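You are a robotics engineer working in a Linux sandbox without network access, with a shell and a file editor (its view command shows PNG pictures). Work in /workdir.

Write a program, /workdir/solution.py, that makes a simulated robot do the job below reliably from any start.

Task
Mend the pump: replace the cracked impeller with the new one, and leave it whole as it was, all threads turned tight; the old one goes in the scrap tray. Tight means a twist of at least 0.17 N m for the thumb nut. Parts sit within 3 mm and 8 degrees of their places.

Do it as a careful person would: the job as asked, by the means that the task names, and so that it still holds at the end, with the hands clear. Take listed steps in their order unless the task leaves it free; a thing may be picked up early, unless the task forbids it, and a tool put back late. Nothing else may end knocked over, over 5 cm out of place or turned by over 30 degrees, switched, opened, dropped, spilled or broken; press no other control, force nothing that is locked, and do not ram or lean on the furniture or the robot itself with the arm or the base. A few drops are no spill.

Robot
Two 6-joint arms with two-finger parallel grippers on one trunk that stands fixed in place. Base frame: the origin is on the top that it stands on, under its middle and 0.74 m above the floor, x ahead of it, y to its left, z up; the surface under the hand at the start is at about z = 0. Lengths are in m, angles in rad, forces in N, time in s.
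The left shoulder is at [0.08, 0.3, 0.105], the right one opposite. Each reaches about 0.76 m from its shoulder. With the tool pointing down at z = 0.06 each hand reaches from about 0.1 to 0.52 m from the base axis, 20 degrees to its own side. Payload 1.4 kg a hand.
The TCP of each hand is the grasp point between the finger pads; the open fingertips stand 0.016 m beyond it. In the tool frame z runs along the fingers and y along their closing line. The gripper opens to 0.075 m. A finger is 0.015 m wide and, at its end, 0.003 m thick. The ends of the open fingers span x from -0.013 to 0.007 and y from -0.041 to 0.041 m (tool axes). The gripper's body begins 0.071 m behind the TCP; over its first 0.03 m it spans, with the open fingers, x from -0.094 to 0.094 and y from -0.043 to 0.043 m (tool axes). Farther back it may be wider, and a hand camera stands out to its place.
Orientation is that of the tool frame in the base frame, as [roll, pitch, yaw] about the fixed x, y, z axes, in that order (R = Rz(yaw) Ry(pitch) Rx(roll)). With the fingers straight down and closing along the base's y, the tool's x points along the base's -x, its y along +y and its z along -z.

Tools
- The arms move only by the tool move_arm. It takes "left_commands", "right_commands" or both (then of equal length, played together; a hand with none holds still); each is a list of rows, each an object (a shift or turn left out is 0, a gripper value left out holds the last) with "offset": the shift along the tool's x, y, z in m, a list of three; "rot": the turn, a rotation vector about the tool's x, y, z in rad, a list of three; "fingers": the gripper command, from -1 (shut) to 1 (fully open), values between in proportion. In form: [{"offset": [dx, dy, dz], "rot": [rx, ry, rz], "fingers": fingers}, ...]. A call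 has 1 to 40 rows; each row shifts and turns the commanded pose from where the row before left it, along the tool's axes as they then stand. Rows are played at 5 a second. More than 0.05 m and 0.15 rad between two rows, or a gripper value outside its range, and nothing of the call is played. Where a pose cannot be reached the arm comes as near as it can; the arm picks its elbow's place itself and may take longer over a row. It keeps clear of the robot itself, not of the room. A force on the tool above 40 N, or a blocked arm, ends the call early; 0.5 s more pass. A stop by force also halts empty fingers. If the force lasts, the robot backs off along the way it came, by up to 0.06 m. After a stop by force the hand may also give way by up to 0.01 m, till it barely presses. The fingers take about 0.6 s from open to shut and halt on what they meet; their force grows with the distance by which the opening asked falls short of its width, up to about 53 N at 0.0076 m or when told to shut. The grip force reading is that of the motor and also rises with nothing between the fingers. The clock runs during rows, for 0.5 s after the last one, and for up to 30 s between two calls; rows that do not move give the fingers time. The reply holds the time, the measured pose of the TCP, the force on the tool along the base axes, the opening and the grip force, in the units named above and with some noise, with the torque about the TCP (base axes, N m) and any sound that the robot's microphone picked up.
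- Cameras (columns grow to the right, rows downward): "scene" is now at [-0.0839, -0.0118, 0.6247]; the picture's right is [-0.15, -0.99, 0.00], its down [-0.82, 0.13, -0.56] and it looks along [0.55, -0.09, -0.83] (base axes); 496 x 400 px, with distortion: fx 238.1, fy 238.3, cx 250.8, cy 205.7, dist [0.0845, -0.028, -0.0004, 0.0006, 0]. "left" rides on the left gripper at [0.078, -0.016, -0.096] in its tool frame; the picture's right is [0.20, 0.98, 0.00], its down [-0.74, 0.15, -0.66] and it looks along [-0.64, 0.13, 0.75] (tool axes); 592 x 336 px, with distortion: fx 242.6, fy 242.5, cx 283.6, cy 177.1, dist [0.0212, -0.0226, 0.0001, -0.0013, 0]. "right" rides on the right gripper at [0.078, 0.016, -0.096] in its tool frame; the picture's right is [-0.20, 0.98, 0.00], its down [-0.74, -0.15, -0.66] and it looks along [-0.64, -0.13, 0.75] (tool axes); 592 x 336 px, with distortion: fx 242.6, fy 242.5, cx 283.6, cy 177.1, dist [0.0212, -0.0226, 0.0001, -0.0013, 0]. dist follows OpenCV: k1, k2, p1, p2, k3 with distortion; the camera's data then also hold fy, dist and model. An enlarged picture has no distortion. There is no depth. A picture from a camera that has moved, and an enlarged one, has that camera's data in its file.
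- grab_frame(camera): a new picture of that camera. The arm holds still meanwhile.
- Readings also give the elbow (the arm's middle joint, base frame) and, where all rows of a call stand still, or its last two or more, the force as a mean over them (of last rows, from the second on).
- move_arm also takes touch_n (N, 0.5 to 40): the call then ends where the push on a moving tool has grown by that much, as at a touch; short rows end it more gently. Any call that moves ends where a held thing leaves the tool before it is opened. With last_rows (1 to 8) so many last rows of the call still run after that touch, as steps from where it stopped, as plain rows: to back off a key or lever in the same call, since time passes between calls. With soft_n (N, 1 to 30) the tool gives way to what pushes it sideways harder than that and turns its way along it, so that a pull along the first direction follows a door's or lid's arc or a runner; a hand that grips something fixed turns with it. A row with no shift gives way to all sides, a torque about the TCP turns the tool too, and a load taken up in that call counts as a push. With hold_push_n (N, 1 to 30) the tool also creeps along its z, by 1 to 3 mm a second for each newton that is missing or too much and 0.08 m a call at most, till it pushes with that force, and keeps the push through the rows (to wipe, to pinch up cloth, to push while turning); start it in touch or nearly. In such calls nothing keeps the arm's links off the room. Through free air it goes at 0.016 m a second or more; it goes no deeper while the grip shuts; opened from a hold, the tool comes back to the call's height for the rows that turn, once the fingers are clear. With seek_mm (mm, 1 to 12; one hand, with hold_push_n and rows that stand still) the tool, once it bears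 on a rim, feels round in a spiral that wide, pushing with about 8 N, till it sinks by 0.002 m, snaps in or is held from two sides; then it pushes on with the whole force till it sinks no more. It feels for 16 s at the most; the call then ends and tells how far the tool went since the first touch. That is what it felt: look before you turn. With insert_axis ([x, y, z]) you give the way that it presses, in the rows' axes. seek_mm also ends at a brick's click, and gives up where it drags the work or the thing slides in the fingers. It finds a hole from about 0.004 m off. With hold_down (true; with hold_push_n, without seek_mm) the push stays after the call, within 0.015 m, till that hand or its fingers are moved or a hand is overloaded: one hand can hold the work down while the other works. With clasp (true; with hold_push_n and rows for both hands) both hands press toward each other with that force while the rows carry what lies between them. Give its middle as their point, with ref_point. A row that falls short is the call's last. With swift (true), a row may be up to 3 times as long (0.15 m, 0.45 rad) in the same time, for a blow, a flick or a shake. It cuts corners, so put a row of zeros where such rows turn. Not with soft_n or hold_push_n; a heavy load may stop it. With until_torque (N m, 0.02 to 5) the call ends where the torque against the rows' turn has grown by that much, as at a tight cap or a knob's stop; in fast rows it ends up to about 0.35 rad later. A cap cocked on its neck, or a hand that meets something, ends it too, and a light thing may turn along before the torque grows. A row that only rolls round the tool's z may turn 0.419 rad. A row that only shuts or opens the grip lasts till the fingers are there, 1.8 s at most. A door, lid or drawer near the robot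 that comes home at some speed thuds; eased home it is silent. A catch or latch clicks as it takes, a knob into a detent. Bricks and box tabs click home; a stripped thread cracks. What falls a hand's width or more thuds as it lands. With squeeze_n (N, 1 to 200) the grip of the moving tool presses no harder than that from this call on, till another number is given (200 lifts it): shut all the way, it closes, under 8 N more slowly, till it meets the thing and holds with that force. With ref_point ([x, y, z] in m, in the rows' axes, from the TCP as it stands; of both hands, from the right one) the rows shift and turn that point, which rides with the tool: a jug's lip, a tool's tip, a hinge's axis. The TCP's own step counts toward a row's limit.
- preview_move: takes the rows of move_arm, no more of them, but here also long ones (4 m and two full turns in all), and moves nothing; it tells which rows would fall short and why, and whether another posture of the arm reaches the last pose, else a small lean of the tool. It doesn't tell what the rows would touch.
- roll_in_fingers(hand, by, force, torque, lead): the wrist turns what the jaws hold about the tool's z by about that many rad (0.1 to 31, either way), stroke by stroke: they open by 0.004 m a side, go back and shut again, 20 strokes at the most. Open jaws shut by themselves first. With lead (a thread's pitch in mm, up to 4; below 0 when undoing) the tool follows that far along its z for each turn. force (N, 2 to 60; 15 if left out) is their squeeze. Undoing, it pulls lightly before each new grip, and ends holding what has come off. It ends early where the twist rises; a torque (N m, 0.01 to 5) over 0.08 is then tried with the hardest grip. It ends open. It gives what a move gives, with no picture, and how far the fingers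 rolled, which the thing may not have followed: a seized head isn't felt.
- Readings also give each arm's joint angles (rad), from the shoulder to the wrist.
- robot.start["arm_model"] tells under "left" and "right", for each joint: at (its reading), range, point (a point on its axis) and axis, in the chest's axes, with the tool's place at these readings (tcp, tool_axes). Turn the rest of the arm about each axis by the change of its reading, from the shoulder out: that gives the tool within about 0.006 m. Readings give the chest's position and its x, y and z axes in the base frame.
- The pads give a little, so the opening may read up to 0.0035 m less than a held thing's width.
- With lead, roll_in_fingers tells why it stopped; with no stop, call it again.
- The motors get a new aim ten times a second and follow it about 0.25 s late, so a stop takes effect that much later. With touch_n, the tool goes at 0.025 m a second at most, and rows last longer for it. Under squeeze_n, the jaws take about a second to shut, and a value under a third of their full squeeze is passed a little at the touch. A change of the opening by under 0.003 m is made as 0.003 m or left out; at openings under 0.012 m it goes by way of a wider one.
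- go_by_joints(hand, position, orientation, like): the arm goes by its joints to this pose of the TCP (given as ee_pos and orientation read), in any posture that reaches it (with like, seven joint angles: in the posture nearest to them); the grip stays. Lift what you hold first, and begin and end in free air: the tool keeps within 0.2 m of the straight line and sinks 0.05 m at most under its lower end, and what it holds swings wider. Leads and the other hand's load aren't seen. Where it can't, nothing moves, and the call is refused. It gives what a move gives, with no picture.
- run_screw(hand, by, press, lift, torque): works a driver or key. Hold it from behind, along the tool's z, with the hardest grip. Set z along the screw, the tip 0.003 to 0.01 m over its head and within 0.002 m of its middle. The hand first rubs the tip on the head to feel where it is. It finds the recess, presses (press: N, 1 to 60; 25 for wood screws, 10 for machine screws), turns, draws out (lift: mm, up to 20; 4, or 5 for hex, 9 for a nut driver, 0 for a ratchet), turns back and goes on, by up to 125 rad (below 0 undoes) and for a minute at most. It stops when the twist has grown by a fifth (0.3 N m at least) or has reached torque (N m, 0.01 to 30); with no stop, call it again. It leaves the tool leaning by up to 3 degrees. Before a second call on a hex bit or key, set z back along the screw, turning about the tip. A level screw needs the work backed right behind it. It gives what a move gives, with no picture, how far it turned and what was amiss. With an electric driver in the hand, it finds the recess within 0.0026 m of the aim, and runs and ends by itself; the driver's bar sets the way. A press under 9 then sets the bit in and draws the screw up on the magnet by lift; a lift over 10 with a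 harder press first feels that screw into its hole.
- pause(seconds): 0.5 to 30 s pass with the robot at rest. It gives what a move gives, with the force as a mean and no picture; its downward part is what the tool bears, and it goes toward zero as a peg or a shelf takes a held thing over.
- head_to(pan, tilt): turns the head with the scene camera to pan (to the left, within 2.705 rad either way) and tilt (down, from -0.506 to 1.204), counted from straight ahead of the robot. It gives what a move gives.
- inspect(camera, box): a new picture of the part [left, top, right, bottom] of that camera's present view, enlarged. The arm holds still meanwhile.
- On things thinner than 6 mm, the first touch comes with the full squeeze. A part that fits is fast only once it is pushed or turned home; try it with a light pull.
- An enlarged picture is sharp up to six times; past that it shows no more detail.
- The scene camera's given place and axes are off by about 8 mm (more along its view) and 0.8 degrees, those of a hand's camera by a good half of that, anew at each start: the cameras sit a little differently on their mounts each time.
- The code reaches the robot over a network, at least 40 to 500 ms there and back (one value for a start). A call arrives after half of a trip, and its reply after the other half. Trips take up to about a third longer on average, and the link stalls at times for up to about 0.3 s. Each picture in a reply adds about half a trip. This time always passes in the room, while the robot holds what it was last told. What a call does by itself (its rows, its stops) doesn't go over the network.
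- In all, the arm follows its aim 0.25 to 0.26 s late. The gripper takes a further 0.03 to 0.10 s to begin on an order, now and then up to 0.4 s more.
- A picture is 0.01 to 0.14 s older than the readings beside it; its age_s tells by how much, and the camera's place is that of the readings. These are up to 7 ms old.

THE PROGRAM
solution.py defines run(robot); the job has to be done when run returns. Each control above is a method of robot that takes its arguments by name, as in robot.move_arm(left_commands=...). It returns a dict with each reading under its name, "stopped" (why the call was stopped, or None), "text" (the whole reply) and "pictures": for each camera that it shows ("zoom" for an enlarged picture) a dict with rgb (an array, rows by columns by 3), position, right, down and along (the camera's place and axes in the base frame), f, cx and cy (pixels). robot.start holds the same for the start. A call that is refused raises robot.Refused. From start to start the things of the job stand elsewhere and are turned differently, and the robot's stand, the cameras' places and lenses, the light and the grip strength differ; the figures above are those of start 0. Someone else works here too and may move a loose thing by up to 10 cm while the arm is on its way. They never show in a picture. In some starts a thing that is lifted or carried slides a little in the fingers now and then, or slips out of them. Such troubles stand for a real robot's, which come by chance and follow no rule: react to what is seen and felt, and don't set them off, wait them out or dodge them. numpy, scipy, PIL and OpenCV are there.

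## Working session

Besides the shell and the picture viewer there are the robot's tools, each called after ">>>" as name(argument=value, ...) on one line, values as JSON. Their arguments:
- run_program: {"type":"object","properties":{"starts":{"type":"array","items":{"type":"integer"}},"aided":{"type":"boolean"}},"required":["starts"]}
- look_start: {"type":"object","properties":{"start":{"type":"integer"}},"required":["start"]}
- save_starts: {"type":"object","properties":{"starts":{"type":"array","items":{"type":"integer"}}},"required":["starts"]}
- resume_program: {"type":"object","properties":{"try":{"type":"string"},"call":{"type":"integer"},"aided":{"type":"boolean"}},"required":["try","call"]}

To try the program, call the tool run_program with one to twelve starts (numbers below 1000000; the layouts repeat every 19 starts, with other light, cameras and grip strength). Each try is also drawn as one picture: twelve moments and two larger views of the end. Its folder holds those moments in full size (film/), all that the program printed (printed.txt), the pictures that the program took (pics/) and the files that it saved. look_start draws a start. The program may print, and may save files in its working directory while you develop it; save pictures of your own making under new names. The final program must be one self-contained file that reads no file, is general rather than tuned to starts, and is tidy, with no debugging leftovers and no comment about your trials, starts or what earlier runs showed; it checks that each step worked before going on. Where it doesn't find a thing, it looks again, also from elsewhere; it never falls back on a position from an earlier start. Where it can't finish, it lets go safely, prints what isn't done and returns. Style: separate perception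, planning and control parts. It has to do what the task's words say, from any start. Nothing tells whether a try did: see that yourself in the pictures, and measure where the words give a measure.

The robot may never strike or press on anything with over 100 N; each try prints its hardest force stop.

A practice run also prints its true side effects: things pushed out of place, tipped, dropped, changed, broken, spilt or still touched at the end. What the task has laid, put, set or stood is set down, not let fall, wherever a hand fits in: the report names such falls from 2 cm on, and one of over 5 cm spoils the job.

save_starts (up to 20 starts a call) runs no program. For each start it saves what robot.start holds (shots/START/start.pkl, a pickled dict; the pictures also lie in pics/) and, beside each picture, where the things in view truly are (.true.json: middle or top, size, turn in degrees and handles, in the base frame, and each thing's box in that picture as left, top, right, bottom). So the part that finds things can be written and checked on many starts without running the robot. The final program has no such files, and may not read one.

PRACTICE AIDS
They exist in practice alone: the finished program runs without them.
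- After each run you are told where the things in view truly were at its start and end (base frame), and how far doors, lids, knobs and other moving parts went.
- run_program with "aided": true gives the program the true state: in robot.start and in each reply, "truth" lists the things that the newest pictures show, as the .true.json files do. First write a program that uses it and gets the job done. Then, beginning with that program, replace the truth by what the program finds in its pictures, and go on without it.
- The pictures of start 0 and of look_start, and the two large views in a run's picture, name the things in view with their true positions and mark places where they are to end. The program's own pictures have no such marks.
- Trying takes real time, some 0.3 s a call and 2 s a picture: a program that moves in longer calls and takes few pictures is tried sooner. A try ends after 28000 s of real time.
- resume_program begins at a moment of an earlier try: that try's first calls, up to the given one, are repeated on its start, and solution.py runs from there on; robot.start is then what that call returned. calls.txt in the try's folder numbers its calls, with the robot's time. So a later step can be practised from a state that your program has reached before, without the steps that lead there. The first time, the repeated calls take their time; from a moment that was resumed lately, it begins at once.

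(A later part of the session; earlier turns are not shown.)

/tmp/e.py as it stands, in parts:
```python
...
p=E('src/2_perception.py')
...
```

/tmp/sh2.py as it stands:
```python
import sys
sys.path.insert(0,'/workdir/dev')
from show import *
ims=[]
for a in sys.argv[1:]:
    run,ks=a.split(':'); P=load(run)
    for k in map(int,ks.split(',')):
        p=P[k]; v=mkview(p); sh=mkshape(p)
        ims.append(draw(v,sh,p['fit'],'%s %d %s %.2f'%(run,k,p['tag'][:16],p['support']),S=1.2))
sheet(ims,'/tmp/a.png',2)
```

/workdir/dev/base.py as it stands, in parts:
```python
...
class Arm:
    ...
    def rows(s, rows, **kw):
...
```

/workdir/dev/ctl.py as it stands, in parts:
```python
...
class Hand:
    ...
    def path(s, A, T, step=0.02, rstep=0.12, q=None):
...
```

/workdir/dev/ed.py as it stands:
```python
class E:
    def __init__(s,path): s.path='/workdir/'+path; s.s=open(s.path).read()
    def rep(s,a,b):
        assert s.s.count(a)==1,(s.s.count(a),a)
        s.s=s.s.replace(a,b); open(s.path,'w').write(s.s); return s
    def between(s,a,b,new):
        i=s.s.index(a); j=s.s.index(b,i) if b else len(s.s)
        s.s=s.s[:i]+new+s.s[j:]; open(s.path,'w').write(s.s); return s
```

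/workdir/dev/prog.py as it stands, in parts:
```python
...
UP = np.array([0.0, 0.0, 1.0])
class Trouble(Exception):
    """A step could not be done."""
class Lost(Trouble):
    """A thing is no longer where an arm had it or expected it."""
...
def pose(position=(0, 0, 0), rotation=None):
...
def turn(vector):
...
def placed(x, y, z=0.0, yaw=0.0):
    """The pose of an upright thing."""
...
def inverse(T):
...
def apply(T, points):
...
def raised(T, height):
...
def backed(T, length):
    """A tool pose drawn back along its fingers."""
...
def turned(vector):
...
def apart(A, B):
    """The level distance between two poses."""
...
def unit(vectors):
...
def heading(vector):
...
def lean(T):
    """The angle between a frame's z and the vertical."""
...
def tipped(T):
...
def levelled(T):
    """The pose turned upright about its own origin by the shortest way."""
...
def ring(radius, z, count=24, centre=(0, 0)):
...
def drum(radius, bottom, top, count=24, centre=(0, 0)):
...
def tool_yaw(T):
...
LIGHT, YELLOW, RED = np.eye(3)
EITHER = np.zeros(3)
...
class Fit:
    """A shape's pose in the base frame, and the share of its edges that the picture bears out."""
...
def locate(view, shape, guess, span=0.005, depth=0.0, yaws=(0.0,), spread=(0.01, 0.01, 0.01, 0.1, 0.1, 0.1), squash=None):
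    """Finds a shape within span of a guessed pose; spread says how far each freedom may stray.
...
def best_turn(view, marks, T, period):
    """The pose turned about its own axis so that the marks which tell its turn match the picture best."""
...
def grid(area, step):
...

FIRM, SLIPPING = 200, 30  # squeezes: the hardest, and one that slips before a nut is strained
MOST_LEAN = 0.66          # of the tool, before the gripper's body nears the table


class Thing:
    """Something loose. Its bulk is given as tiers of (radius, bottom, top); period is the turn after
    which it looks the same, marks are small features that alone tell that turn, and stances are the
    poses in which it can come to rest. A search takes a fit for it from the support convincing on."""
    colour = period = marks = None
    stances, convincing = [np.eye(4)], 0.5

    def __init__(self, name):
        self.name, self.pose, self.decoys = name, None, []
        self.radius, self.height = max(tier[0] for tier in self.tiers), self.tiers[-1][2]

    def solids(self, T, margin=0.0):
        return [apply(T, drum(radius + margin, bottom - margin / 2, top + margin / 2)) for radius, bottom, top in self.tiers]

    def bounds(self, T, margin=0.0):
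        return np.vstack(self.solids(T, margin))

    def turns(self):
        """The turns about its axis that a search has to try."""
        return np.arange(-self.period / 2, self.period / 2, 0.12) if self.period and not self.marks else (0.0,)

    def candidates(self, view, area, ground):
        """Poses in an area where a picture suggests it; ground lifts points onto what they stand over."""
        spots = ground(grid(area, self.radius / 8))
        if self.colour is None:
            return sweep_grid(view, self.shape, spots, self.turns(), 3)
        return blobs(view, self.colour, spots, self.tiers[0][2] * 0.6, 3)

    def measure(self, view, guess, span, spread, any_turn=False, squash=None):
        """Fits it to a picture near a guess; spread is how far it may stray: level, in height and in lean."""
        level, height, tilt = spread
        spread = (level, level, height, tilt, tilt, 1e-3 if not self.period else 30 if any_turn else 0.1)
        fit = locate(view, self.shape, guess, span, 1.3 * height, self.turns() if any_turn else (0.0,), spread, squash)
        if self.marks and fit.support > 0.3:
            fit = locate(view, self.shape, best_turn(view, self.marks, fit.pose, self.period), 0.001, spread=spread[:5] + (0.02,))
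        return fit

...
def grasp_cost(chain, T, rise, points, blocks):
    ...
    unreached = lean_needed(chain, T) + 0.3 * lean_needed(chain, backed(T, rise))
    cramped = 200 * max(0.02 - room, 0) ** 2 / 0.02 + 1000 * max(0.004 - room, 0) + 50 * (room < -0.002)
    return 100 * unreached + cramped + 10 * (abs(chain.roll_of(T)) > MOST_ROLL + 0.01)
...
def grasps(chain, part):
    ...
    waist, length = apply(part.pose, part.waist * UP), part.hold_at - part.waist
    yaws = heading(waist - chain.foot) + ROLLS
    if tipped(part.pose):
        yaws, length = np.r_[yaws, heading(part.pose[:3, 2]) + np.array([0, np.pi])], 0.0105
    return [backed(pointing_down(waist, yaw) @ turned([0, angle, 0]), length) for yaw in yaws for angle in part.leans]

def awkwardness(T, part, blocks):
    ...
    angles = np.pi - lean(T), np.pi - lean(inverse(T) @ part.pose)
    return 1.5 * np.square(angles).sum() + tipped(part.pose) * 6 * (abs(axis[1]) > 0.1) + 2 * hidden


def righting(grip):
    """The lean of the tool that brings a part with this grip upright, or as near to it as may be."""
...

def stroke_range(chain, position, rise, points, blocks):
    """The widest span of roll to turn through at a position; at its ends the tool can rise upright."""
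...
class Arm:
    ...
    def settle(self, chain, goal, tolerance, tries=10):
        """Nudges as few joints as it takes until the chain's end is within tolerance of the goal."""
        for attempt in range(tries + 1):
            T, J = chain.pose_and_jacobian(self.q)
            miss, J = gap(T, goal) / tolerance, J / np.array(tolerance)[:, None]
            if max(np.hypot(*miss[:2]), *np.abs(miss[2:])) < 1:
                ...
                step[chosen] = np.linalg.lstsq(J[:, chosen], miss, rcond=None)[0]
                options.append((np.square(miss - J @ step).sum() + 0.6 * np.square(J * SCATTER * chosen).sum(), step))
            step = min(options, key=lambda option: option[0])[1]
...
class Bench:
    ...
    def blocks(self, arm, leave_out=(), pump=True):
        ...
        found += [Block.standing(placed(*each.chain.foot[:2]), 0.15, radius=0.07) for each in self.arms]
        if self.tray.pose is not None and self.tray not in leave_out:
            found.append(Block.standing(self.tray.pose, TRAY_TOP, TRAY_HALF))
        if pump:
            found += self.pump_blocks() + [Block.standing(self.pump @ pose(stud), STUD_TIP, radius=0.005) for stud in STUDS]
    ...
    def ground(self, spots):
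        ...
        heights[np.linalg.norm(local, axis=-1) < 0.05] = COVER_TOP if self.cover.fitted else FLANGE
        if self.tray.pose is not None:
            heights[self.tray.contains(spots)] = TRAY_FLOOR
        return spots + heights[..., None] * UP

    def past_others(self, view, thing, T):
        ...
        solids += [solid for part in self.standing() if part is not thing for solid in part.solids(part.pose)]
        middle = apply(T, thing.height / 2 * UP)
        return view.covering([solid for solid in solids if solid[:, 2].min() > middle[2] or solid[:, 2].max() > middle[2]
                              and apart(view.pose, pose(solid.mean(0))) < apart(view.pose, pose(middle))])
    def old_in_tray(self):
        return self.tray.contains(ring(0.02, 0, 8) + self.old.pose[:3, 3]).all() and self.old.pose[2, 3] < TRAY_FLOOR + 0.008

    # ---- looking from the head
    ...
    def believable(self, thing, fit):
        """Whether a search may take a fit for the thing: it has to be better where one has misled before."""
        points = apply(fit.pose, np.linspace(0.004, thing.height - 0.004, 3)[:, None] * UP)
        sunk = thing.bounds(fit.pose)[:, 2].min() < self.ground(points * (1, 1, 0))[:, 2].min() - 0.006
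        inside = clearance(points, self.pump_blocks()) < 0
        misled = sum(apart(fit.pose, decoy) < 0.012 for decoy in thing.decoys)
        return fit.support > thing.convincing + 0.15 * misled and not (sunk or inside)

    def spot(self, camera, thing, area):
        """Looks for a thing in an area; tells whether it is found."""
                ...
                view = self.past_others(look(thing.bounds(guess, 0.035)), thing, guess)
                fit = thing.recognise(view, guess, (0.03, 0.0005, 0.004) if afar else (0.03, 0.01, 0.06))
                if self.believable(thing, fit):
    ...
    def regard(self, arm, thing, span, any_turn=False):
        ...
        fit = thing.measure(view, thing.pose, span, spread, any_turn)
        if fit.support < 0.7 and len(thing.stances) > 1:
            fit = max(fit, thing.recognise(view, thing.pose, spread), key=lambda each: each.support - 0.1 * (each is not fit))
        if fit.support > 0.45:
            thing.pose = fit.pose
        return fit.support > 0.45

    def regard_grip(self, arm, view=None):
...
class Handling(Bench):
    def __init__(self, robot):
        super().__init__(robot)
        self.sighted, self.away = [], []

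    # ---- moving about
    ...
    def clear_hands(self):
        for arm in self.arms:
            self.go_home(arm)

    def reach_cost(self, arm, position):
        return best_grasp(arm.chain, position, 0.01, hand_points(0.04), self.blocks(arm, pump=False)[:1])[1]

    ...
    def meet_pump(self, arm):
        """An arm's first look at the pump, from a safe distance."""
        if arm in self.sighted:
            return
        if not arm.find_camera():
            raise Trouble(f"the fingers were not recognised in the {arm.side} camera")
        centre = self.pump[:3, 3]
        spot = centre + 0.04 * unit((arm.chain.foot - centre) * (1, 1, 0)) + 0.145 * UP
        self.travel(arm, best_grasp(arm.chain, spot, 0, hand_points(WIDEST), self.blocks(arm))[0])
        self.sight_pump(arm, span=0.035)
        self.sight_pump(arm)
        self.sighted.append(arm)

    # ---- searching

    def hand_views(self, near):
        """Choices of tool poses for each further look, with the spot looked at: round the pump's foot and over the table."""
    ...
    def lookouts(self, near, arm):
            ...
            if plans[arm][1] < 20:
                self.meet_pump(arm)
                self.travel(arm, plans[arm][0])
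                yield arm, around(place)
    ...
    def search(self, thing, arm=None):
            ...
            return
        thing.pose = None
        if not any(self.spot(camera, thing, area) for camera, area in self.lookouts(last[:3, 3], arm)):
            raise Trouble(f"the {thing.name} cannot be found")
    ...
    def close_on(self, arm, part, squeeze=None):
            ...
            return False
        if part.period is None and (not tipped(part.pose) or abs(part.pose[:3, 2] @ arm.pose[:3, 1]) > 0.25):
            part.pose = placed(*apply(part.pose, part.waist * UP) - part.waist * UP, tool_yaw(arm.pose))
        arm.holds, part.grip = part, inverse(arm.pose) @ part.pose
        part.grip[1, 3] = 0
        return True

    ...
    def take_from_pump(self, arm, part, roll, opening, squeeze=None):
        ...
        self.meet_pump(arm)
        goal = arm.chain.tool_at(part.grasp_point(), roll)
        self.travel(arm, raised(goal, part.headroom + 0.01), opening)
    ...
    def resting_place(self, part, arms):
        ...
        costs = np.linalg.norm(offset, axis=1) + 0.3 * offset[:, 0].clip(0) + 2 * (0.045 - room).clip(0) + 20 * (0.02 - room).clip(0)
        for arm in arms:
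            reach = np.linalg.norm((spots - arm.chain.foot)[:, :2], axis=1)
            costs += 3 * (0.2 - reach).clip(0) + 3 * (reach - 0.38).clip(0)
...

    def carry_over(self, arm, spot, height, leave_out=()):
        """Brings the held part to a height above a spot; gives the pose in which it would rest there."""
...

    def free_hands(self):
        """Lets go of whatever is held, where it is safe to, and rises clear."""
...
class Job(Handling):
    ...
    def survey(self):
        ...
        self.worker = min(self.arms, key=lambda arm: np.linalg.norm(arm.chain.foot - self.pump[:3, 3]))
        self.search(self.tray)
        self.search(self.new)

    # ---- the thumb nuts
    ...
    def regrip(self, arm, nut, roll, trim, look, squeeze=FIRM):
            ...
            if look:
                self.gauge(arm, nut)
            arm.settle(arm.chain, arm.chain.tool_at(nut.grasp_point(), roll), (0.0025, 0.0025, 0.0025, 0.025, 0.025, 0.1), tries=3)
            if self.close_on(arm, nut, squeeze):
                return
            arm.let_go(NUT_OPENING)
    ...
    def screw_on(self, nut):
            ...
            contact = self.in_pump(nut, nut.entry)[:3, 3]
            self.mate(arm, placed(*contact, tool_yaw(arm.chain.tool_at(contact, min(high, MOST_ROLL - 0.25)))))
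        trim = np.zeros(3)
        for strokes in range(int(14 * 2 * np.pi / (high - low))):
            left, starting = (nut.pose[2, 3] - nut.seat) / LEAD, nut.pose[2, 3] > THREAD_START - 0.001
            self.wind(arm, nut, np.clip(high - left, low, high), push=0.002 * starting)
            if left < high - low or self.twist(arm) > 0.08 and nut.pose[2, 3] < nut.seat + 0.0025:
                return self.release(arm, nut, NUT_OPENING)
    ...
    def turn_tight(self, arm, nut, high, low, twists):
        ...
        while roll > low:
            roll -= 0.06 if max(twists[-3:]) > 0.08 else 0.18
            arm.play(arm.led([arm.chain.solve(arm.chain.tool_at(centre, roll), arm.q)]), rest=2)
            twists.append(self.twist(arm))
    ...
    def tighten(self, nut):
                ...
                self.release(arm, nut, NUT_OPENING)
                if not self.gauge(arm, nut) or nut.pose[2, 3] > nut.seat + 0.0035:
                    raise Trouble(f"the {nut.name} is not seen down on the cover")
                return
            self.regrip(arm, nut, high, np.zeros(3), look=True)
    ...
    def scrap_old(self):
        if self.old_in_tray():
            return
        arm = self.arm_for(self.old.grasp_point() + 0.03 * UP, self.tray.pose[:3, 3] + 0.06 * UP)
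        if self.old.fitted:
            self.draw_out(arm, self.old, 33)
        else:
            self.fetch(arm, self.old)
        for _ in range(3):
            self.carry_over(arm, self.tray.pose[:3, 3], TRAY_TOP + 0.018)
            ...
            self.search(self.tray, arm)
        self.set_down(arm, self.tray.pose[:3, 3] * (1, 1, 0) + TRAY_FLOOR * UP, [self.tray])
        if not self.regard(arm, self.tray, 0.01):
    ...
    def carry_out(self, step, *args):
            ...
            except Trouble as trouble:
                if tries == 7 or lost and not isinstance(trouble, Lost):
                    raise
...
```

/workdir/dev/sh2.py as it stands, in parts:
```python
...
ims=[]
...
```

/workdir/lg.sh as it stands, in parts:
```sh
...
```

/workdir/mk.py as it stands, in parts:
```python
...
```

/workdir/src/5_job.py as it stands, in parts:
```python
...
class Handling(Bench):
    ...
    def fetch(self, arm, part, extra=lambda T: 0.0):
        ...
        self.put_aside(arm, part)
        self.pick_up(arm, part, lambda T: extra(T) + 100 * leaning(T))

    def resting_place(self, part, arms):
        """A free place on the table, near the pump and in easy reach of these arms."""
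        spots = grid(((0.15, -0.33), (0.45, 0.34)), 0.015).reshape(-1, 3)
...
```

View /tmp/a.png

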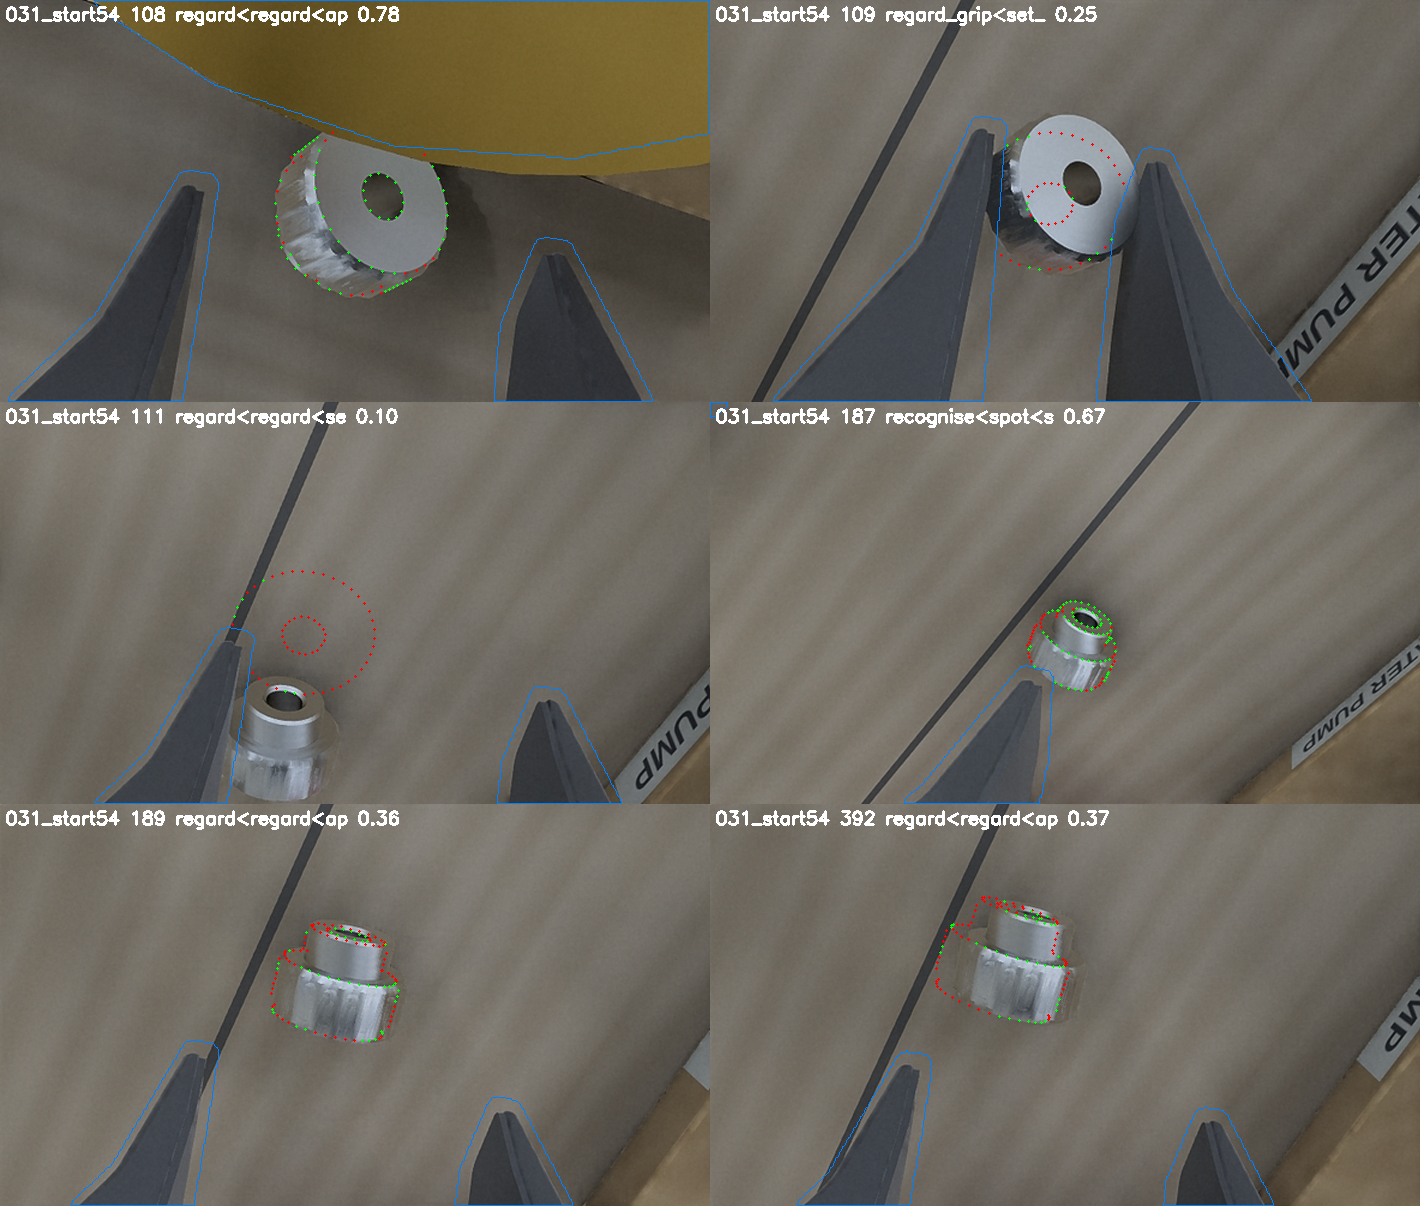

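```bash
cd /workdir && cat dev/ck.py | head -30; cat > /tmp/g.py <<'E'
import sys; sys.path.insert(0,'/workdir/dev')
exec(open('/workdir/dev/prog.py').read()); exec(open('/workdir/src/harness.py').read())
class R: start={}; Refused=Exception
job=restore(R(),'031_start42/ck_0.pkl')
nut=job.nuts[0]; nut.fitted=False
nut.pose=placed(.3818,.049,0,np.radians(-99))@nut.stances[2]; nut.pose[:3,3]=.380,.046,.007
print(job.pump[:3,3],job.leaflet[:3,3],np.degrees(heading(job.leaflet[:3,0])))
for arm in job.arms:
    bl=job.blocks(arm,[nut]); pts=hand_points(nut.open_width); rows=[]
    for T in grasps(arm.chain,nut):
        d=[min(b.distance(apply(backed(T,l),pts)).min() for l in (0,.04)) for b in bl]
        rows.append((grasp_cost(arm.chain,T,.04,pts,bl)+awkwardness(T,nut,bl),np.degrees(tool_yaw(T)),180-np.degrees(lean(T)),min(d)*1000,np.argmin(d),lean_needed(arm.chain,T),arm.chain.roll_of(T)))
    for r in sorted(rows)[:5]: _print(arm.side,np.round(r,2))
E
cd /tmp && python /tmp/g.py
```

```text
import sys,pickle,types
sys.path.insert(0,'/workdir/dev')
from prog import *
np.set_printoptions(precision=4,suppress=True,linewidth=200)
CLASSES = {c.__name__: c for c in (Job, Arm, Head, Nut, Cover, Tray, Impeller, NewImpeller, Chain, Block, Shape, View)}
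class L(pickle.Unpickler):
    def persistent_load(s,k): return None if k=='robot' else CLASSES[k]
def ck(path): return L(open('/workdir/runs/'+path,'rb')).load()[0]
[0.2832 0.0559 0.    ] [ 0.4057 -0.0183 -0.0008] 11.889725092178583
left [  64.74 -104.8    12.61   -4.13    0.      0.     -1.13]
left [ 65.72 -99.    12.61  -4.34   0.     0.    -1.03]
left [ 66.47 -93.91  12.61  -4.33   0.     0.    -0.95]
left [ 67.15 -93.91   0.    -5.44   0.     0.    -0.95]
left [68.13 58.49 25.21 -2.41  7.    0.    1.72]
right [63.03 79.3  37.82 -2.99  0.    0.    0.58]
right [63.44 81.   37.82 -3.28  0.    0.    0.61]
right [63.81 79.3  25.21 -3.61  0.    0.    0.58]
right [63.86 81.   25.21 -3.65  0.    0.    0.61]
right [64.78 79.3  12.61 -4.16  0.    0.    0.57]
```

```bash
cd /workdir && python - <<'E'
import glob,re,numpy as np
Z=[];C=[];S={}
for f in glob.glob('runs/029*/log.txt')+glob.glob('runs/03*/log.txt'):
    L=open(f).read().split('\n'); step=0
    for i,l in enumerate(L):
        if l.startswith('=== STEP'): step=int(l.split()[2]); first=True
        if 8<=step<=10 and ' wind<' in l and first:
            first=False; p=[x for x in L[i-6:i] if 'part [' in x]
            if p: Z.append(float(p[-1].split()[-1][:-1]))
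        m=re.match(r'\s+fit \d+ (\w+)\S* (\d\.\d\d)',l)
        if m and m.group(1)=='find_camera': C.append(float(m.group(2)))
        if m and m.group(1) in('regard','recognise') and not any(x.startswith('PRINT') for x in L[max(0,i-150):i]): S.setdefault((step if step in(0,4,5,6,7) else 'nut'),[]).append(float(m.group(2)))
print('z after mate',np.sort(Z)); print('camera',np.sort(C)[:8])
for k,v in S.items(): print(k,len(v),np.percentile(v,[0,5,25,50]))
E
n=$(grep -n "is not seen down" runs/031_start43/log.txt | cut -d: -f1); ./lg.sh 031_start43 $((n-5)) $n | cut -c1-150
```

```text
z after mate [68.4 78.4 78.6 78.8 79.2 79.2 79.5 79.6 79.6 79.7 79.8 79.9 80.  80.1
 80.1 80.1 80.1 80.2 80.2 80.3 80.4 80.4 80.4 80.4 80.6 80.7 80.7 80.7
 80.8 80.8 80.9 81.1 81.3]
camera [0.62 0.65 0.69 0.72 0.75 0.77 0.77 0.78]
nut 2092 [0.   0.   0.18 0.26]
4 24 [0.71  0.72  0.755 0.775]
5 97 [0.07 0.11 0.15 0.24]
6 21 [0.09 0.82 0.88 0.91]
7 40 [0.72   0.7295 0.74   0.77  ]
0 24 [0.76   0.7645 0.82   0.86  ]
557 1093 r let_go<release [321.8 -43.7 98.9] [0.1 0.2] roll -0.59 f [-1.1 -0.4 0.6] mz -0.01 w 0.0341
558 1095 r move<release [322.7 -43.9 117.7] [-0.1 -0.2] roll -0.58 f [-1.4 -2.1 -1.8] mz 0.0 w 0.0341
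 fit 133 sight_pump<gauge<tighten 0.76 240 at [277.8 -44.5 0.7] by [-3.8 -0.3 0.7] [-0.1 0.7 0.1] 0.2s
 corrected [2.3 0.0 -0.2] [0.1 -0.7 -0.1]
 fit 134 gauge<tighten 0.24 64 at [322.6 -44.2 72.4] by [-0.0 0.0 -3.4] [-0.0 -0.0 -0.0] 0.1s
PRINT the thumb nut 1 is not seen down on the cover; trying again
```

```bash
cd /workdir && cp -r src src_031 && cat > /tmp/e.py <<'EOF'
import sys; sys.path.insert(0,'/workdir/dev')
from ed import E
p=E('src/2_perception.py')
p.between('FIRM, SLIPPING = 200, 30',None,'''FIRM, SLIPPING = 200, 30  # squeezes: the hardest, and one that slips before a nut is strained


class Thing:
    """Something loose. Its bulk is given as tiers of (radius, bottom, top); period is the turn after
    which it looks the same, and marks are small features that alone tell that turn. Once it is upset
    it may lie at any of the leans in stances. A search takes a fit for it from the support convincing on."""
    colour = period = marks = None
    stances, convincing = (0.0,), 0.5

    def __init__(self, name):
        self.name, self.pose, self.upset, self.decoys = name, None, False, []
        self.radius, self.height = max(tier[0] for tier in self.tiers), self.tiers[-1][2]

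    def solids(self, T, margin=0.0):
        return [apply(T, drum(radius + margin, bottom - margin / 2, top + margin / 2)) for radius, bottom, top in self.tiers]

    def bounds(self, T, margin=0.0):
        return np.vstack(self.solids(T, margin))

    def middle(self, T):
        return apply(T, self.height / 2 * UP)

    def resting(self, spot, rotation):
        """The pose in which it has this rotation and touches down with its middle over a spot."""
        T = pose(spot - rotation[:, 2] * self.height / 2, rotation)
        return raised(T, spot[2] - self.bounds(T)[:, 2].min())

    def share_shown(self, view, T):
        return shown_at(view, self.bounds(T))[1].mean()

    def turns(self):
        """The turns about its axis that a search has to try."""
        return np.arange(-self.period / 2, self.period / 2, 0.12) if self.period and not self.marks else (0.0,)

    def candidates(self, view, area, ground):
        """Poses in an area where a picture suggests it; ground lifts points onto what they stand over."""
        spots = ground(grid(area, self.radius / 8))
        if self.colour is not None:
            return blobs(view, self.colour, spots, self.tiers[0][2] * 0.6, 3)
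        found = sweep_grid(view, self.shape, spots, self.turns(), 2)
        return found + [T for T in knots(view, spots, self.radius, 5) if all(apart(T, other) > self.radius for other in found)]

    def measure(self, view, guess, span, spread, any_turn=False, squash=None):
        """Fits it to a picture near a guess; spread is how far it may stray: level, in height and in lean."""
        level, height, tilt = spread
        if tipped(guess):
            tilt, axes = max(tilt, self.unsteady), np.kron(np.eye(2), guess[:3, :3])
            spread = axes.T @ np.diag(np.square([level, level, height, tilt, tilt, 30 if any_turn else 0.2])) @ axes
            yaws = np.arange(-np.pi, np.pi, self.turn_step) if any_turn else (0.0,)
            return locate(view, self.tumbled, guess, span, height * (self.radius > 0.02), yaws, spread, squash)
        spread = (level, level, height, tilt, tilt, 1e-3 if not self.period else 30 if any_turn else 0.1)
        fit = locate(view, self.shape, guess, span, 1.3 * height, self.turns() if any_turn else (0.0,), spread, squash)
        if self.marks and fit.support > 0.3:
            fit = locate(view, self.shape, best_turn(view, self.marks, fit.pose, self.period), 0.001, spread=spread[:5] + (0.02,))
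        return fit

    def recognise(self, view, spot, spread, fits=()):
        """The best among given fits and those of its stances on a spot; one that sinks into the ground counts for less."""
        def merit(fit):
            sunk = spot[2] - apply(fit.pose, np.outer((0, self.height), UP))[:, 2].min()
            return (fit.support - 30 * max(sunk - 0.002, 0)) * (fit.count > 30 and self.share_shown(view, fit.pose) > 0.5)
        fits = list(fits)
        for angle in self.stances if self.upset else (0.0,):
            if not fits or max(map(merit, fits)) < 0.85:
                fits.append(self.measure(view, self.resting(spot, turn([0, angle, 0]) @ turn(VANE_ANGLE * UP)), 0.02, spread, True))
        best = max(fits, key=merit)
        return Fit(best.pose, merit(best), best.count)


class Tray(Thing):
    shape, colour, period = tray_shape(), RED, np.pi
    tiers = [(0.06, 0, TRAY_TOP)]

    def contains(self, points):
        return np.all(np.abs(apply(inverse(self.pose), points)[..., :2]) < TRAY_HALF, axis=-1)


class Part(Thing):
    """A part of the pump. Its foot first meets the pump at the height entry, is on once it has sunk by
    bite, and is home at seat; seated is what shows of it there, and tumbled what shows when it is tipped.
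    It is gripped at its waist, where it is width wide, with the tool hold_at above its foot; the tool may
    lean by most_lean before the gripper's body nears the table."""
    squeeze, soft, weight, turn_play = FIRM, False, 0.0, 0.05
    most_lean, unsteady, turn_step = 0.66, 0.15, np.pi / 9

    def __init__(self, name, axis=np.zeros(3), fitted=True):
        super().__init__(name)
        self.axis, self.fitted, self.grip = axis, fitted, None
        self.least_width = self.width * (0.3 if self.soft else 0.55)
        self.headroom = self.height - self.hold_at + 0.016  # the rise that takes the fingertips off it

    @property
    def open_width(self):
        return self.width + 0.02

    def grasp_point(self):
        """Where the tool grips it in the pump, in which it cannot lie below its seat."""
        return apply(self.pose, (self.hold_at + max(self.seat - self.pose[2, 3], 0) * self.fitted) * UP)


class Nut(Part):
    shape, seated, tumbled = nut_shape(EITHER), nut_shape(-YELLOW), tumbled_nut_shape()
    tiers = [(0.0074, 0, 0.006), (0.0113, 0.006, 0.016)]
    stances, convincing, unsteady = (0.0, 0.91, np.pi / 2, np.pi, 0.42), 0.55, 0.05
    waist, hold_at, width, turn_play = 0.0108, 0.0245, 0.023, 0.3
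    seat, entry, bite, push = COVER_TOP, STUD_TIP, 0.004, 2


class Cover(Part):
    shape, seated, tumbled, marks = cover_shape() + holes_shape(), cover_shape(), cover_shape(), holes_shape()
    tiers = [(0.05, 0, 0.004), (0.015, 0.004, 0.025)]
    colour, period, stances, convincing = YELLOW, 2 * np.pi / 3, (0.0, 0.3, 0.55), 0.6
    waist, hold_at, width, weight, turn_play = 0.0145, 0.0235, 0.026, 3.0, 0.012
    seat, entry, bite, push = FLANGE, STUD_TIP, 0.006, 8


class Impeller(Part):
    """It is taken by its stem, or across its vanes where the stem does not point up."""
    shape = tumbled = impeller_shape(EITHER)
    tiers = [(0.0275, 0, 0.0205), (0.0082, 0.0205, 0.039)]
    seated, period, stances = seated_shape(), np.pi / 3, (0.0, 2.3, np.pi, np.pi / 2, 0.8, 0.4)
    hold_at, most_lean, turn_step = 0.042, 0.8, 0.17
    seat, entry, bite, push = SEAT, SHAFT_TIP, 0.008, 30

    def stem_up(self):
        return self.pose is None or lean(self.pose) < 1.3

    @property
    def waist(self):
        return 0.030 if self.stem_up() else 0.011

    @property
    def width(self):
        return 0.016 if self.stem_up() else 2 * self.radius


class NewImpeller(Impeller):
    shape = tumbled = impeller_shape(-YELLOW)
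    colour, squeeze, soft = -YELLOW, 12, True
''')
q=E('src/3_planning.py')
q.rep("50 * (room < -0.002)","50 * (room < -0.006)")
q.rep("for yaw in yaws for angle in part.leans]","for yaw in yaws for angle in leans]")
q.rep('''    yaws = heading(waist - chain.foot) + ROLLS
    if tipped(part.pose):
        yaws, length = np.r_[yaws, heading(part.pose[:3, 2]) + np.array([0, np.pi])], 0.0105
''','''    yaws, leans = heading(waist - chain.foot) + ROLLS, np.linspace(-part.most_lean, part.most_lean, 7)
    if tipped(part.pose):
        yaws, length = np.r_[yaws, heading(part.pose[:3, 2]) + np.array([0, np.pi])], min(length, 0.0105)
''')
q.rep('''    return 1.5 * np.square(angles).sum() + tipped(part.pose) * 6 * (abs(axis[1]) > 0.1) + 2 * hidden
''','''    crosswise = 10 * abs(axis[1]) + 20 * (abs(axis[1]) > 0.2)
    return 1.5 * np.square(angles).sum() + (crosswise if tipped(part.pose) else 3 * leaning(T)) + 2 * hidden
''')
q.between('def righting(grip):','def stroke_range','''def righting(part):
    """The lean of the tool that brings the held part upright, or as near to it as may be."""
    return turned(unit(np.cross(UP, part.grip[:3, 2])) * min(np.pi - lean(part.grip), part.most_lean))


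''')
c=E('src/4_control.py')
c.rep('''        for attempt in range(tries + 1):
            T, J = chain.pose_and_jacobian(self.q)
''','''        goal = chain.pose(chain.solve(goal, self.q))
        for attempt in range(tries + 1):
            T, J = chain.pose_and_jacobian(self.q)
''')
c.rep('''                options.append((np.square(miss - J @ step).sum()''','''                step = np.clip(step, np.minimum(chain.low + 0.015 - self.q, 0), np.maximum(chain.high - 0.015 - self.q, 0))
                options.append((np.square(miss - J @ step).sum()''')
j=E('src/5_job.py')
j.rep('''        if self.tray.pose is not None and self.tray not in leave_out:
            found.append(Block.standing(self.tray.pose, TRAY_TOP, TRAY_HALF))
''','''        if self.tray.pose is not None:
            found += [Block.standing(self.tray.pose @ placed(*side * axis * (TRAY_HALF - 0.002)), TRAY_TOP, TRAY_HALF * (1 - axis) + 0.002)
                      for axis in np.eye(2) for side in (1, -1)]
''')
j.rep('''        middle = apply(T, thing.height / 2 * UP)
''','''        middle = thing.middle(T)
''')
j.rep('''        return self.tray.contains(ring(0.02, 0, 8) + self.old.pose[:3, 3]).all() and self.old.pose[2, 3] < TRAY_FLOOR + 0.008
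''','''        middle = self.old.middle(self.old.pose)
        return self.tray.contains(ring(0.02, 0, 8) + middle).all() and middle[2] < TRAY_TOP + 0.004
''')
j.between('''        points = apply(fit.pose, np.linspace(0.004''','''    def spot(''','''        misled = sum(apart(fit.pose, decoy) < 0.012 for decoy in thing.decoys)
        return fit.support > thing.convincing + 0.15 * misled and clearance(thing.middle(fit.pose), self.pump_blocks()) > 0

''')
j.rep("thing.recognise(view, guess, (0.03","thing.recognise(view, guess[:3, 3], (0.03")
j.rep('''        if fit.support < 0.7 and len(thing.stances) > 1:
            fit = max(fit, thing.recognise(view, thing.pose, spread), key=lambda each: each.support - 0.1 * (each is not fit))
        if fit.support > 0.45:
            thing.pose = fit.pose
        return fit.support > 0.45
''','''        there = fit.support > (0.3 if tipped(thing.pose) else 0.45)
        if thing.upset:
            fit = thing.recognise(view, self.ground(thing.middle(thing.pose)[None] * (1, 1, 0))[0], spread, [fit])
        if fit.support > 0.45:
            thing.pose = fit.pose
        return there or fit.support > 0.45
''')
j.rep("        self.sighted, self.away = [], []\n","        self.away = []\n")
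j.between('''        if arm in self.sighted:
            return
''','''    # ---- searching''','''        if not arm.find_camera():
            raise Trouble(f"the fingers were not recognised in the {arm.side} camera")
        centre = self.pump[:3, 3]
        for aside, height in ((0.04, 0.145), (0.08, 0.135), (0.01, 0.16)):
            spot = centre + aside * unit((arm.chain.foot - centre) * (1, 1, 0)) + height * UP
            self.travel(arm, best_grasp(arm.chain, spot, 0, hand_points(WIDEST), self.blocks(arm))[0])
            with contextlib.suppress(Trouble):
                self.sight_pump(arm, span=0.035)
                return self.sight_pump(arm)
        raise Trouble(f"the pump was not recognised from the {arm.side} hand")

''')
j.rep('''                self.meet_pump(arm)
                self.travel(arm, plans''','''                self.travel(arm, plans''')
j.rep('''        self.meet_pump(arm)
        goal = arm.chain.tool_at(part.grasp_point(), roll)''','''        goal = arm.chain.tool_at(part.grasp_point(), roll)''')
j.rep('''        self.meet_pump(arm)
        try:''','''        try:''')
j.rep('''        self.search(self.tray)
        self.search(self.new)
''','''        for arm in self.arms:
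            self.meet_pump(arm)
        self.search(self.tray)
        self.search(self.new)
''')
j.rep('''        thing.pose = None
        if not any(self.spot''','''        thing.pose, thing.upset = None, arm is not None
        if not any(self.spot''')
j.rep('''        if part.period is None and (not tipped(part.pose) or abs(part.pose[:3, 2] @ arm.pose[:3, 1]) > 0.25):''','''        if part.period is None and not tipped(part.pose):''')
j.rep('''        arm.holds, part.grip = part, inverse(arm.pose) @ part.pose
        part.grip[1, 3] = 0
''','''        arm.holds, part.grip = part, inverse(arm.pose) @ part.pose
        part.grip[1, 3] = -part.grip[1, 2] * part.waist
''')
j.rep('''        for arm in arms:
            reach = np''','''        costs += self.tray.contains(spots)
        for arm in arms:
            reach = np''')
j.between('''    def carry_over(self, arm, spot''','''    def free_hands(self):''','''    def carry_over(self, arm, spot, height):
        """Brings the held part to a height above a spot; gives the pose in which it would rest there."""
        part = arm.holds
        choices = [arm.chain.tool_at(spot + part.hold_at * UP, roll) @ righting(part) for roll in ROLLS]
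        choices = [part.resting(spot, (tool @ part.grip)[:3, :3]) @ inverse(part.grip) for tool in choices]
        tool, _ = best_pose(arm.chain, choices, 0.04, hand_points(part.open_width), self.blocks(arm))
        self.travel(arm, raised(tool, height))
        return tool @ part.grip

    def set_down(self, arm, spot):
        """Stands the held part on a spot, feeling for the surface, and sees that it stays there."""
        part = arm.holds
        goal = self.carry_over(arm, spot, 0.02)
        self.regard_grip(arm)
        arm.move(raised(goal, 0.004) @ inverse(part.grip), 0.006)
        arm.slide(arm.chain.carrying(part.grip), raised(goal, -0.012), most_force=4)
        T = arm.pose @ part.grip
        self.release(arm, part)
        part.pose = part.resting(np.r_[part.middle(T)[:2], spot[2]], levelled(T)[:3, :3])
        if not self.regard(arm, part, 0.008):
            raise Lost(part, arm, "does not stand where it was put")

    def put_aside(self, arm, part):
        """Leaves a loose part standing on the table, where this arm can take it from straight above."""
        for _ in range(6):
            carrier = arm
            if not arm.holds:
                plans = {each: self.plan_grasp(each, part) for each in self.arms}
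                carrier = min(plans, key=lambda each: plans[each][1] - 5 * (each is arm))
                if carrier is arm and part.pose[2, 3] < 0.008 and lean(part.pose) < 0.1 and not leaning(plans[arm][0]):
                    return
                self.pick_up(carrier, part)
            self.set_down(carrier, self.resting_place(part, [arm] + [carrier] * (carrier is not arm)))
            if not tipped(part.pose):
                return
        raise Trouble(f"the {part.name} will not stand upright")

''')
j.rep('''        if self.old_in_tray():
            return
        arm = self.arm_for(self.old.grasp_point() + 0.03 * UP, self.tray.pose[:3, 3] + 0.06 * UP)
        if self.old.fitted:
            self.draw_out(arm, self.old, 33)
''','''        arm = self.arm_for(self.old.grasp_point() + 0.03 * UP, self.tray.pose[:3, 3] + 0.06 * UP)
        if self.old.fitted:
            self.draw_out(arm, self.old, 33)
        elif self.old_in_tray() and self.plan_grasp(arm, self.old)[1] > 20:
            return
''')
j.rep("TRAY_FLOOR * UP, [self.tray])","TRAY_FLOOR * UP)")
j.rep('''            self.mate(arm, placed(*contact, tool_yaw(arm.chain.tool_at(contact, min(high, MOST_ROLL - 0.25)))))
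''','''            self.mate(arm, placed(*contact, tool_yaw(arm.chain.tool_at(contact, min(high, MOST_ROLL - 0.25)))))
            if nut.pose[2, 3] < nut.seat - 0.002:
                arm.slide(arm.chain, raised(arm.pose, 0.022), most_force=7)
                nut.fitted, nut.upset = False, True
                raise Trouble(f"the {nut.name} slides down its stud, as if the wrong way up")
''')
j.rep("            roll -= 0.06 if max(twists[-3:]) > 0.08 else 0.18\n","            roll = max(roll - (0.06 if max(twists[-3:]) > 0.08 else 0.18), low)\n")
j.rep('''                if not self.gauge(arm, nut) or nut.pose[2, 3] > nut.seat + 0.0035:
                    raise Trouble(f"the {nut.name} is not seen down on the cover")
''','''                self.gauge(arm, nut)
                if nut.pose[2, 3] > nut.seat + 0.0035:
                    raise Trouble(f"the {nut.name} is not down on the cover")
''')
j.rep("if tries == 7 or lost","if tries == 8 or lost")
EOF
python /tmp/e.py && python mk.py && grep -n "MOST_LEAN\|\.leans\|sighted" dev/prog.py; ./smoke.sh '0' '7 drop=cover inplace=1' '5 move=new miss=9' '3 drop=nut' 2>&1 | tail -20
```

```text
The pump is mended.|0 calls 362 41s clearance 0.0138 approach <genexpr> pick_up lean 1.0 glide move hover mate|
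the cover slipped out of the fingers; trying again|The pump is mended.|7 calls 379 42s clearance 0.0139 approach <genexpr> pick_up lean 1.2 glide move hover mate|
the thumb nut 1 slipped out of the fingers; trying again|The pump is mended.|3 calls 359 41s clearance 0.0145 mate install fit_new lean 1.3 glide move hover mate|
the new impeller is no longer where it stood; trying again|The pump is mended.|5 calls 373 44s clearance 0.0138 approach <genexpr> pick_up lean 1.2 glide move hover mate|
```

```bash
cd /workdir && python - <<'E'
import sys; sys.path.insert(0,'/workdir/dev')
from ed import E
E('src/5_job.py').rep('''        self.pick_up(arm, part, lambda T: extra(T) + 100 * leaning(T))
''','''        self.pick_up(arm, part, lambda T: extra(T) + 100 * leaning(T))
        if tipped(part.pose):
            raise Trouble(f"the {part.name} was not standing upright")
''')
E
python mk.py; cat dev/show.py; for r in 39 45 49 56; do echo == $r; n=$(grep -n "PRINT" runs/031_start$r/log.txt | tail -1 | cut -d: -f1); sed -n "$n,\$p" runs/031_start$r/log.txt | grep "fit .*recog\|missed" | awk '{$1=$1};1' | cut -c1-75 | head -9; done
```

```text
"""python dev/show.py run out idx... : draws the fits of a run"""
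import sys,pickle
sys.path.insert(0,'/workdir/dev')
from prog import *
def load(run):
    return pickle.load(open('/workdir/runs/%s/fits.pkl'%run,'rb'))
def mkview(p):
    v=View.__new__(View); v.__dict__=dict(p['view']); v.rgb=cv2.imdecode(v.rgb,1); v.covered=cv2.imdecode(v.covered,0); v.channels=channels(v.rgb,0.8); return v
OLD=np.dtype([(n,EDGE[n]) for n in EDGE.names[:-1]])
def mkshape(p):
    if 'loose' in p: e=np.frombuffer(p['edges'],EDGE).copy()
    else:
        o=np.frombuffer(p['edges'],OLD); e=np.zeros(len(o),EDGE)
        for n in OLD.names: e[n]=o[n]
    return Shape([e],p['posts'],p['solids'])
def draw(v,shape,T,label='',S=2,guess=None):
    im=cv2.resize(v.rgb,None,fx=S,fy=S,interpolation=cv2.INTER_CUBIC)
    cs,_=cv2.findContours(cv2.resize(v.covered,None,fx=S,fy=S,interpolation=cv2.INTER_NEAREST),cv2.RETR_LIST,cv2.CHAIN_APPROX_NONE)
    cv2.drawContours(im,cs,-1,(0,128,255),1)
    if shape is not None:
        sh,px,n=shape.seen(v,inverse(v.pose)@T)
        if len(px):
            off,cl=nearest_edges(v,px,n,sh['sign'],2)
            for p,o,c in zip(px,off,cl): cv2.circle(im,tuple(np.round((p+.5)*S-.5).astype(int)),1,(0,255,0) if abs(o)<1 and c>.3 else (255,0,0),-1)
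    cv2.putText(im,label,(5,20),0,.6,(255,255,255),2)
    return im
def sheet(ims,out,cols=2):
    h=max(i.shape[0] for i in ims); w=max(i.shape[1] for i in ims); rows=(len(ims)+cols-1)//cols
    M=np.zeros((rows*h,cols*w,3),np.uint8)
    for k,i in enumerate(ims): M[k//cols*h:k//cols*h+i.shape[0],k%cols*w:k%cols*w+i.shape[1]]=i
    cv2.imwrite(out,M[...,::-1])
if __name__=='__main__':
    P=load(sys.argv[1]); ims=[]; idx=list(map(int,sys.argv[3:]))
    for k in idx:
        p=P[k]; v=mkview(p); sh=mkshape(p)
        if p['k'].get('squash'): sh=sh.mapped(squashing(*p['k']['squash']))
        ims.append(draw(v,sh,p['fit'],'%d %s %.2f'%(k,p['tag'],p['support']),S=1.5 if len(idx)<=4 else 1))
    sheet(ims,sys.argv[2],2 if len(idx)<=6 else 3)
== 39
fit 52 recognise<spot<spot 0.00 0 at [339.1 -31.4 0.0] by [0.0 0.0 0.0] [0.
fit 53 recognise<spot<spot 0.00 0 at [297.9 -7.3 15.0] by [0.0 0.0 0.0] [0.
fit 54 recognise<spot<spot 0.29 178 at [287.2 -40.8 69.3] by [3.1 0.9 -2.7]
missed right 54 0.29
fit 55 recognise<spot<spot 0.23 160 at [253.4 -226.1 4.0] by [19.3 -10.7 0.
fit 56 recognise<spot<spot 0.16 177 at [125.6 -238.4 4.0] by [-19.1 25.2 0.
fit 57 recognise<spot<spot 0.20 176 at [234.6 -197.5 4.0] by [0.4 -2.7 0.0]
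missed head 55 0.23
fit 58 recognise<spot<spot 0.15 134 at [259.6 -138.3 12.8] by [2.8 -21.1 -2
== 45
fit 79 recognise<spot<spot 0.15 90 at [304.1 -115.7 11.6] by [-0.4 -12.8 -3
fit 80 recognise<spot<spot 0.34 187 at [295.6 -62.7 74.9] by [1.3 12.7 2.9]
fit 81 recognise<spot<spot 0.12 109 at [328.1 -94.6 16.9] by [6.3 -19.3 1.9
missed right 80 0.34
fit 82 recognise<spot<spot 0.37 164 at [309.6 -280.2 4.0] by [3.4 -3.6 -0.0
fit 83 recognise<spot<spot 0.23 162 at [315.0 -238.4 4.0] by [1.9 -3.1 -0.0
fit 84 recognise<spot<spot 0.36 166 at [309.4 -279.2 4.0] by [6.7 18.1 -0.0
missed head 82 0.37
fit 85 recognise<spot<spot 0.40 212 at [303.4 -269.0 -2.0] by [2.2 6.0 -6.0
== 49
fit 39 recognise<spot<spot 0.39 67 at [235.5 39.8 14.0] by [-6.7 -7.9 -1.0]
fit 40 recognise<spot<spot 0.36 68 at [234.2 39.7 13.9] by [-1.2 -0.2 -0.1]
missed left 39 0.39
fit 41 recognise<spot<spot 0.16 82 at [293.6 60.3 15.0] by [10.2 -16.1 0.0]
missed head 41 0.16
missed left None False
fit 42 recognise<spot<spot 0.09 150 at [276.2 57.0 22.7] by [20.0 10.8 7.7]
missed left 42 0.09
fit 43 recognise<spot<spot 0.44 81 at [275.5 50.7 34.1] by [-16.6 -13.3 19.
== 56
fit 40 recognise<spot<spot 0.17 60 at [385.9 59.5 13.9] by [-5.7 8.6 -1.1] 
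missed left 40 0.17
missed head None False
missed left None False
missed left None False
fit 41 recognise<spot<spot 0.17 33 at [375.5 119.8 14.7] by [-6.4 7.2 -0.3]
missed left 41 0.17
fit 42 recognise<spot<spot 0.03 50 at [376.0 157.5 0.9] by [0.3 7.4 0.9] [-
missed left 42 0.03
```

```bash
cd /workdir && grep -n "fit.*on_its_axis" runs/031_start{49,56,39}/log.txt | awk '{$1=$1};1' | cut -c1-110; python dev/sh2.py 031_start49:37,43 031_start56:38 031_start39:54 031_start45:85 031_start38:60
```

```text
runs/031_start49/log.txt:341: fit 37 sight_pump<gauge<on_its_axis 0.51 138 at [289.6 4.2 0.0] by [1.3 0.3 0.0]
runs/031_start49/log.txt:343: fit 38 gauge<on_its_axis<search 0.39 139 at [288.3 3.8 67.1] by [-0.1 -0.1 -12.6
runs/031_start56/log.txt:332: fit 37 sight_pump<gauge<on_its_axis 0.25 126 at [334.4 44.8 -0.6] by [0.0 -1.5 -
runs/031_start56/log.txt:333: fit 38 sight_pump<gauge<on_its_axis 0.23 134 at [334.4 44.7 -0.4] by [0.0 -1.6 -
runs/031_start56/log.txt:334: fit 39 sight_pump<gauge<on_its_axis 0.28 144 at [368.5 28.6 28.6] by [34.1 -17.8
runs/031_start39/log.txt:333: fit 37 sight_pump<gauge<on_its_axis 0.86 145 at [276.1 -52.2 -0.5] by [-0.7 0.7 
runs/031_start39/log.txt:335: fit 38 gauge<on_its_axis<search 0.51 139 at [276.9 -53.1 66.9] by [0.1 -0.2 -12.
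runs/031_start39/log.txt:407: fit 50 sight_pump<gauge<on_its_axis 0.72 393 at [276.8 -53.0 -0.3] by [-0.0 -0.0
runs/031_start39/log.txt:409: fit 51 gauge<on_its_axis<search 0.06 103 at [276.8 -52.9 65.7] by [-0.0 0.0 3.7]
```

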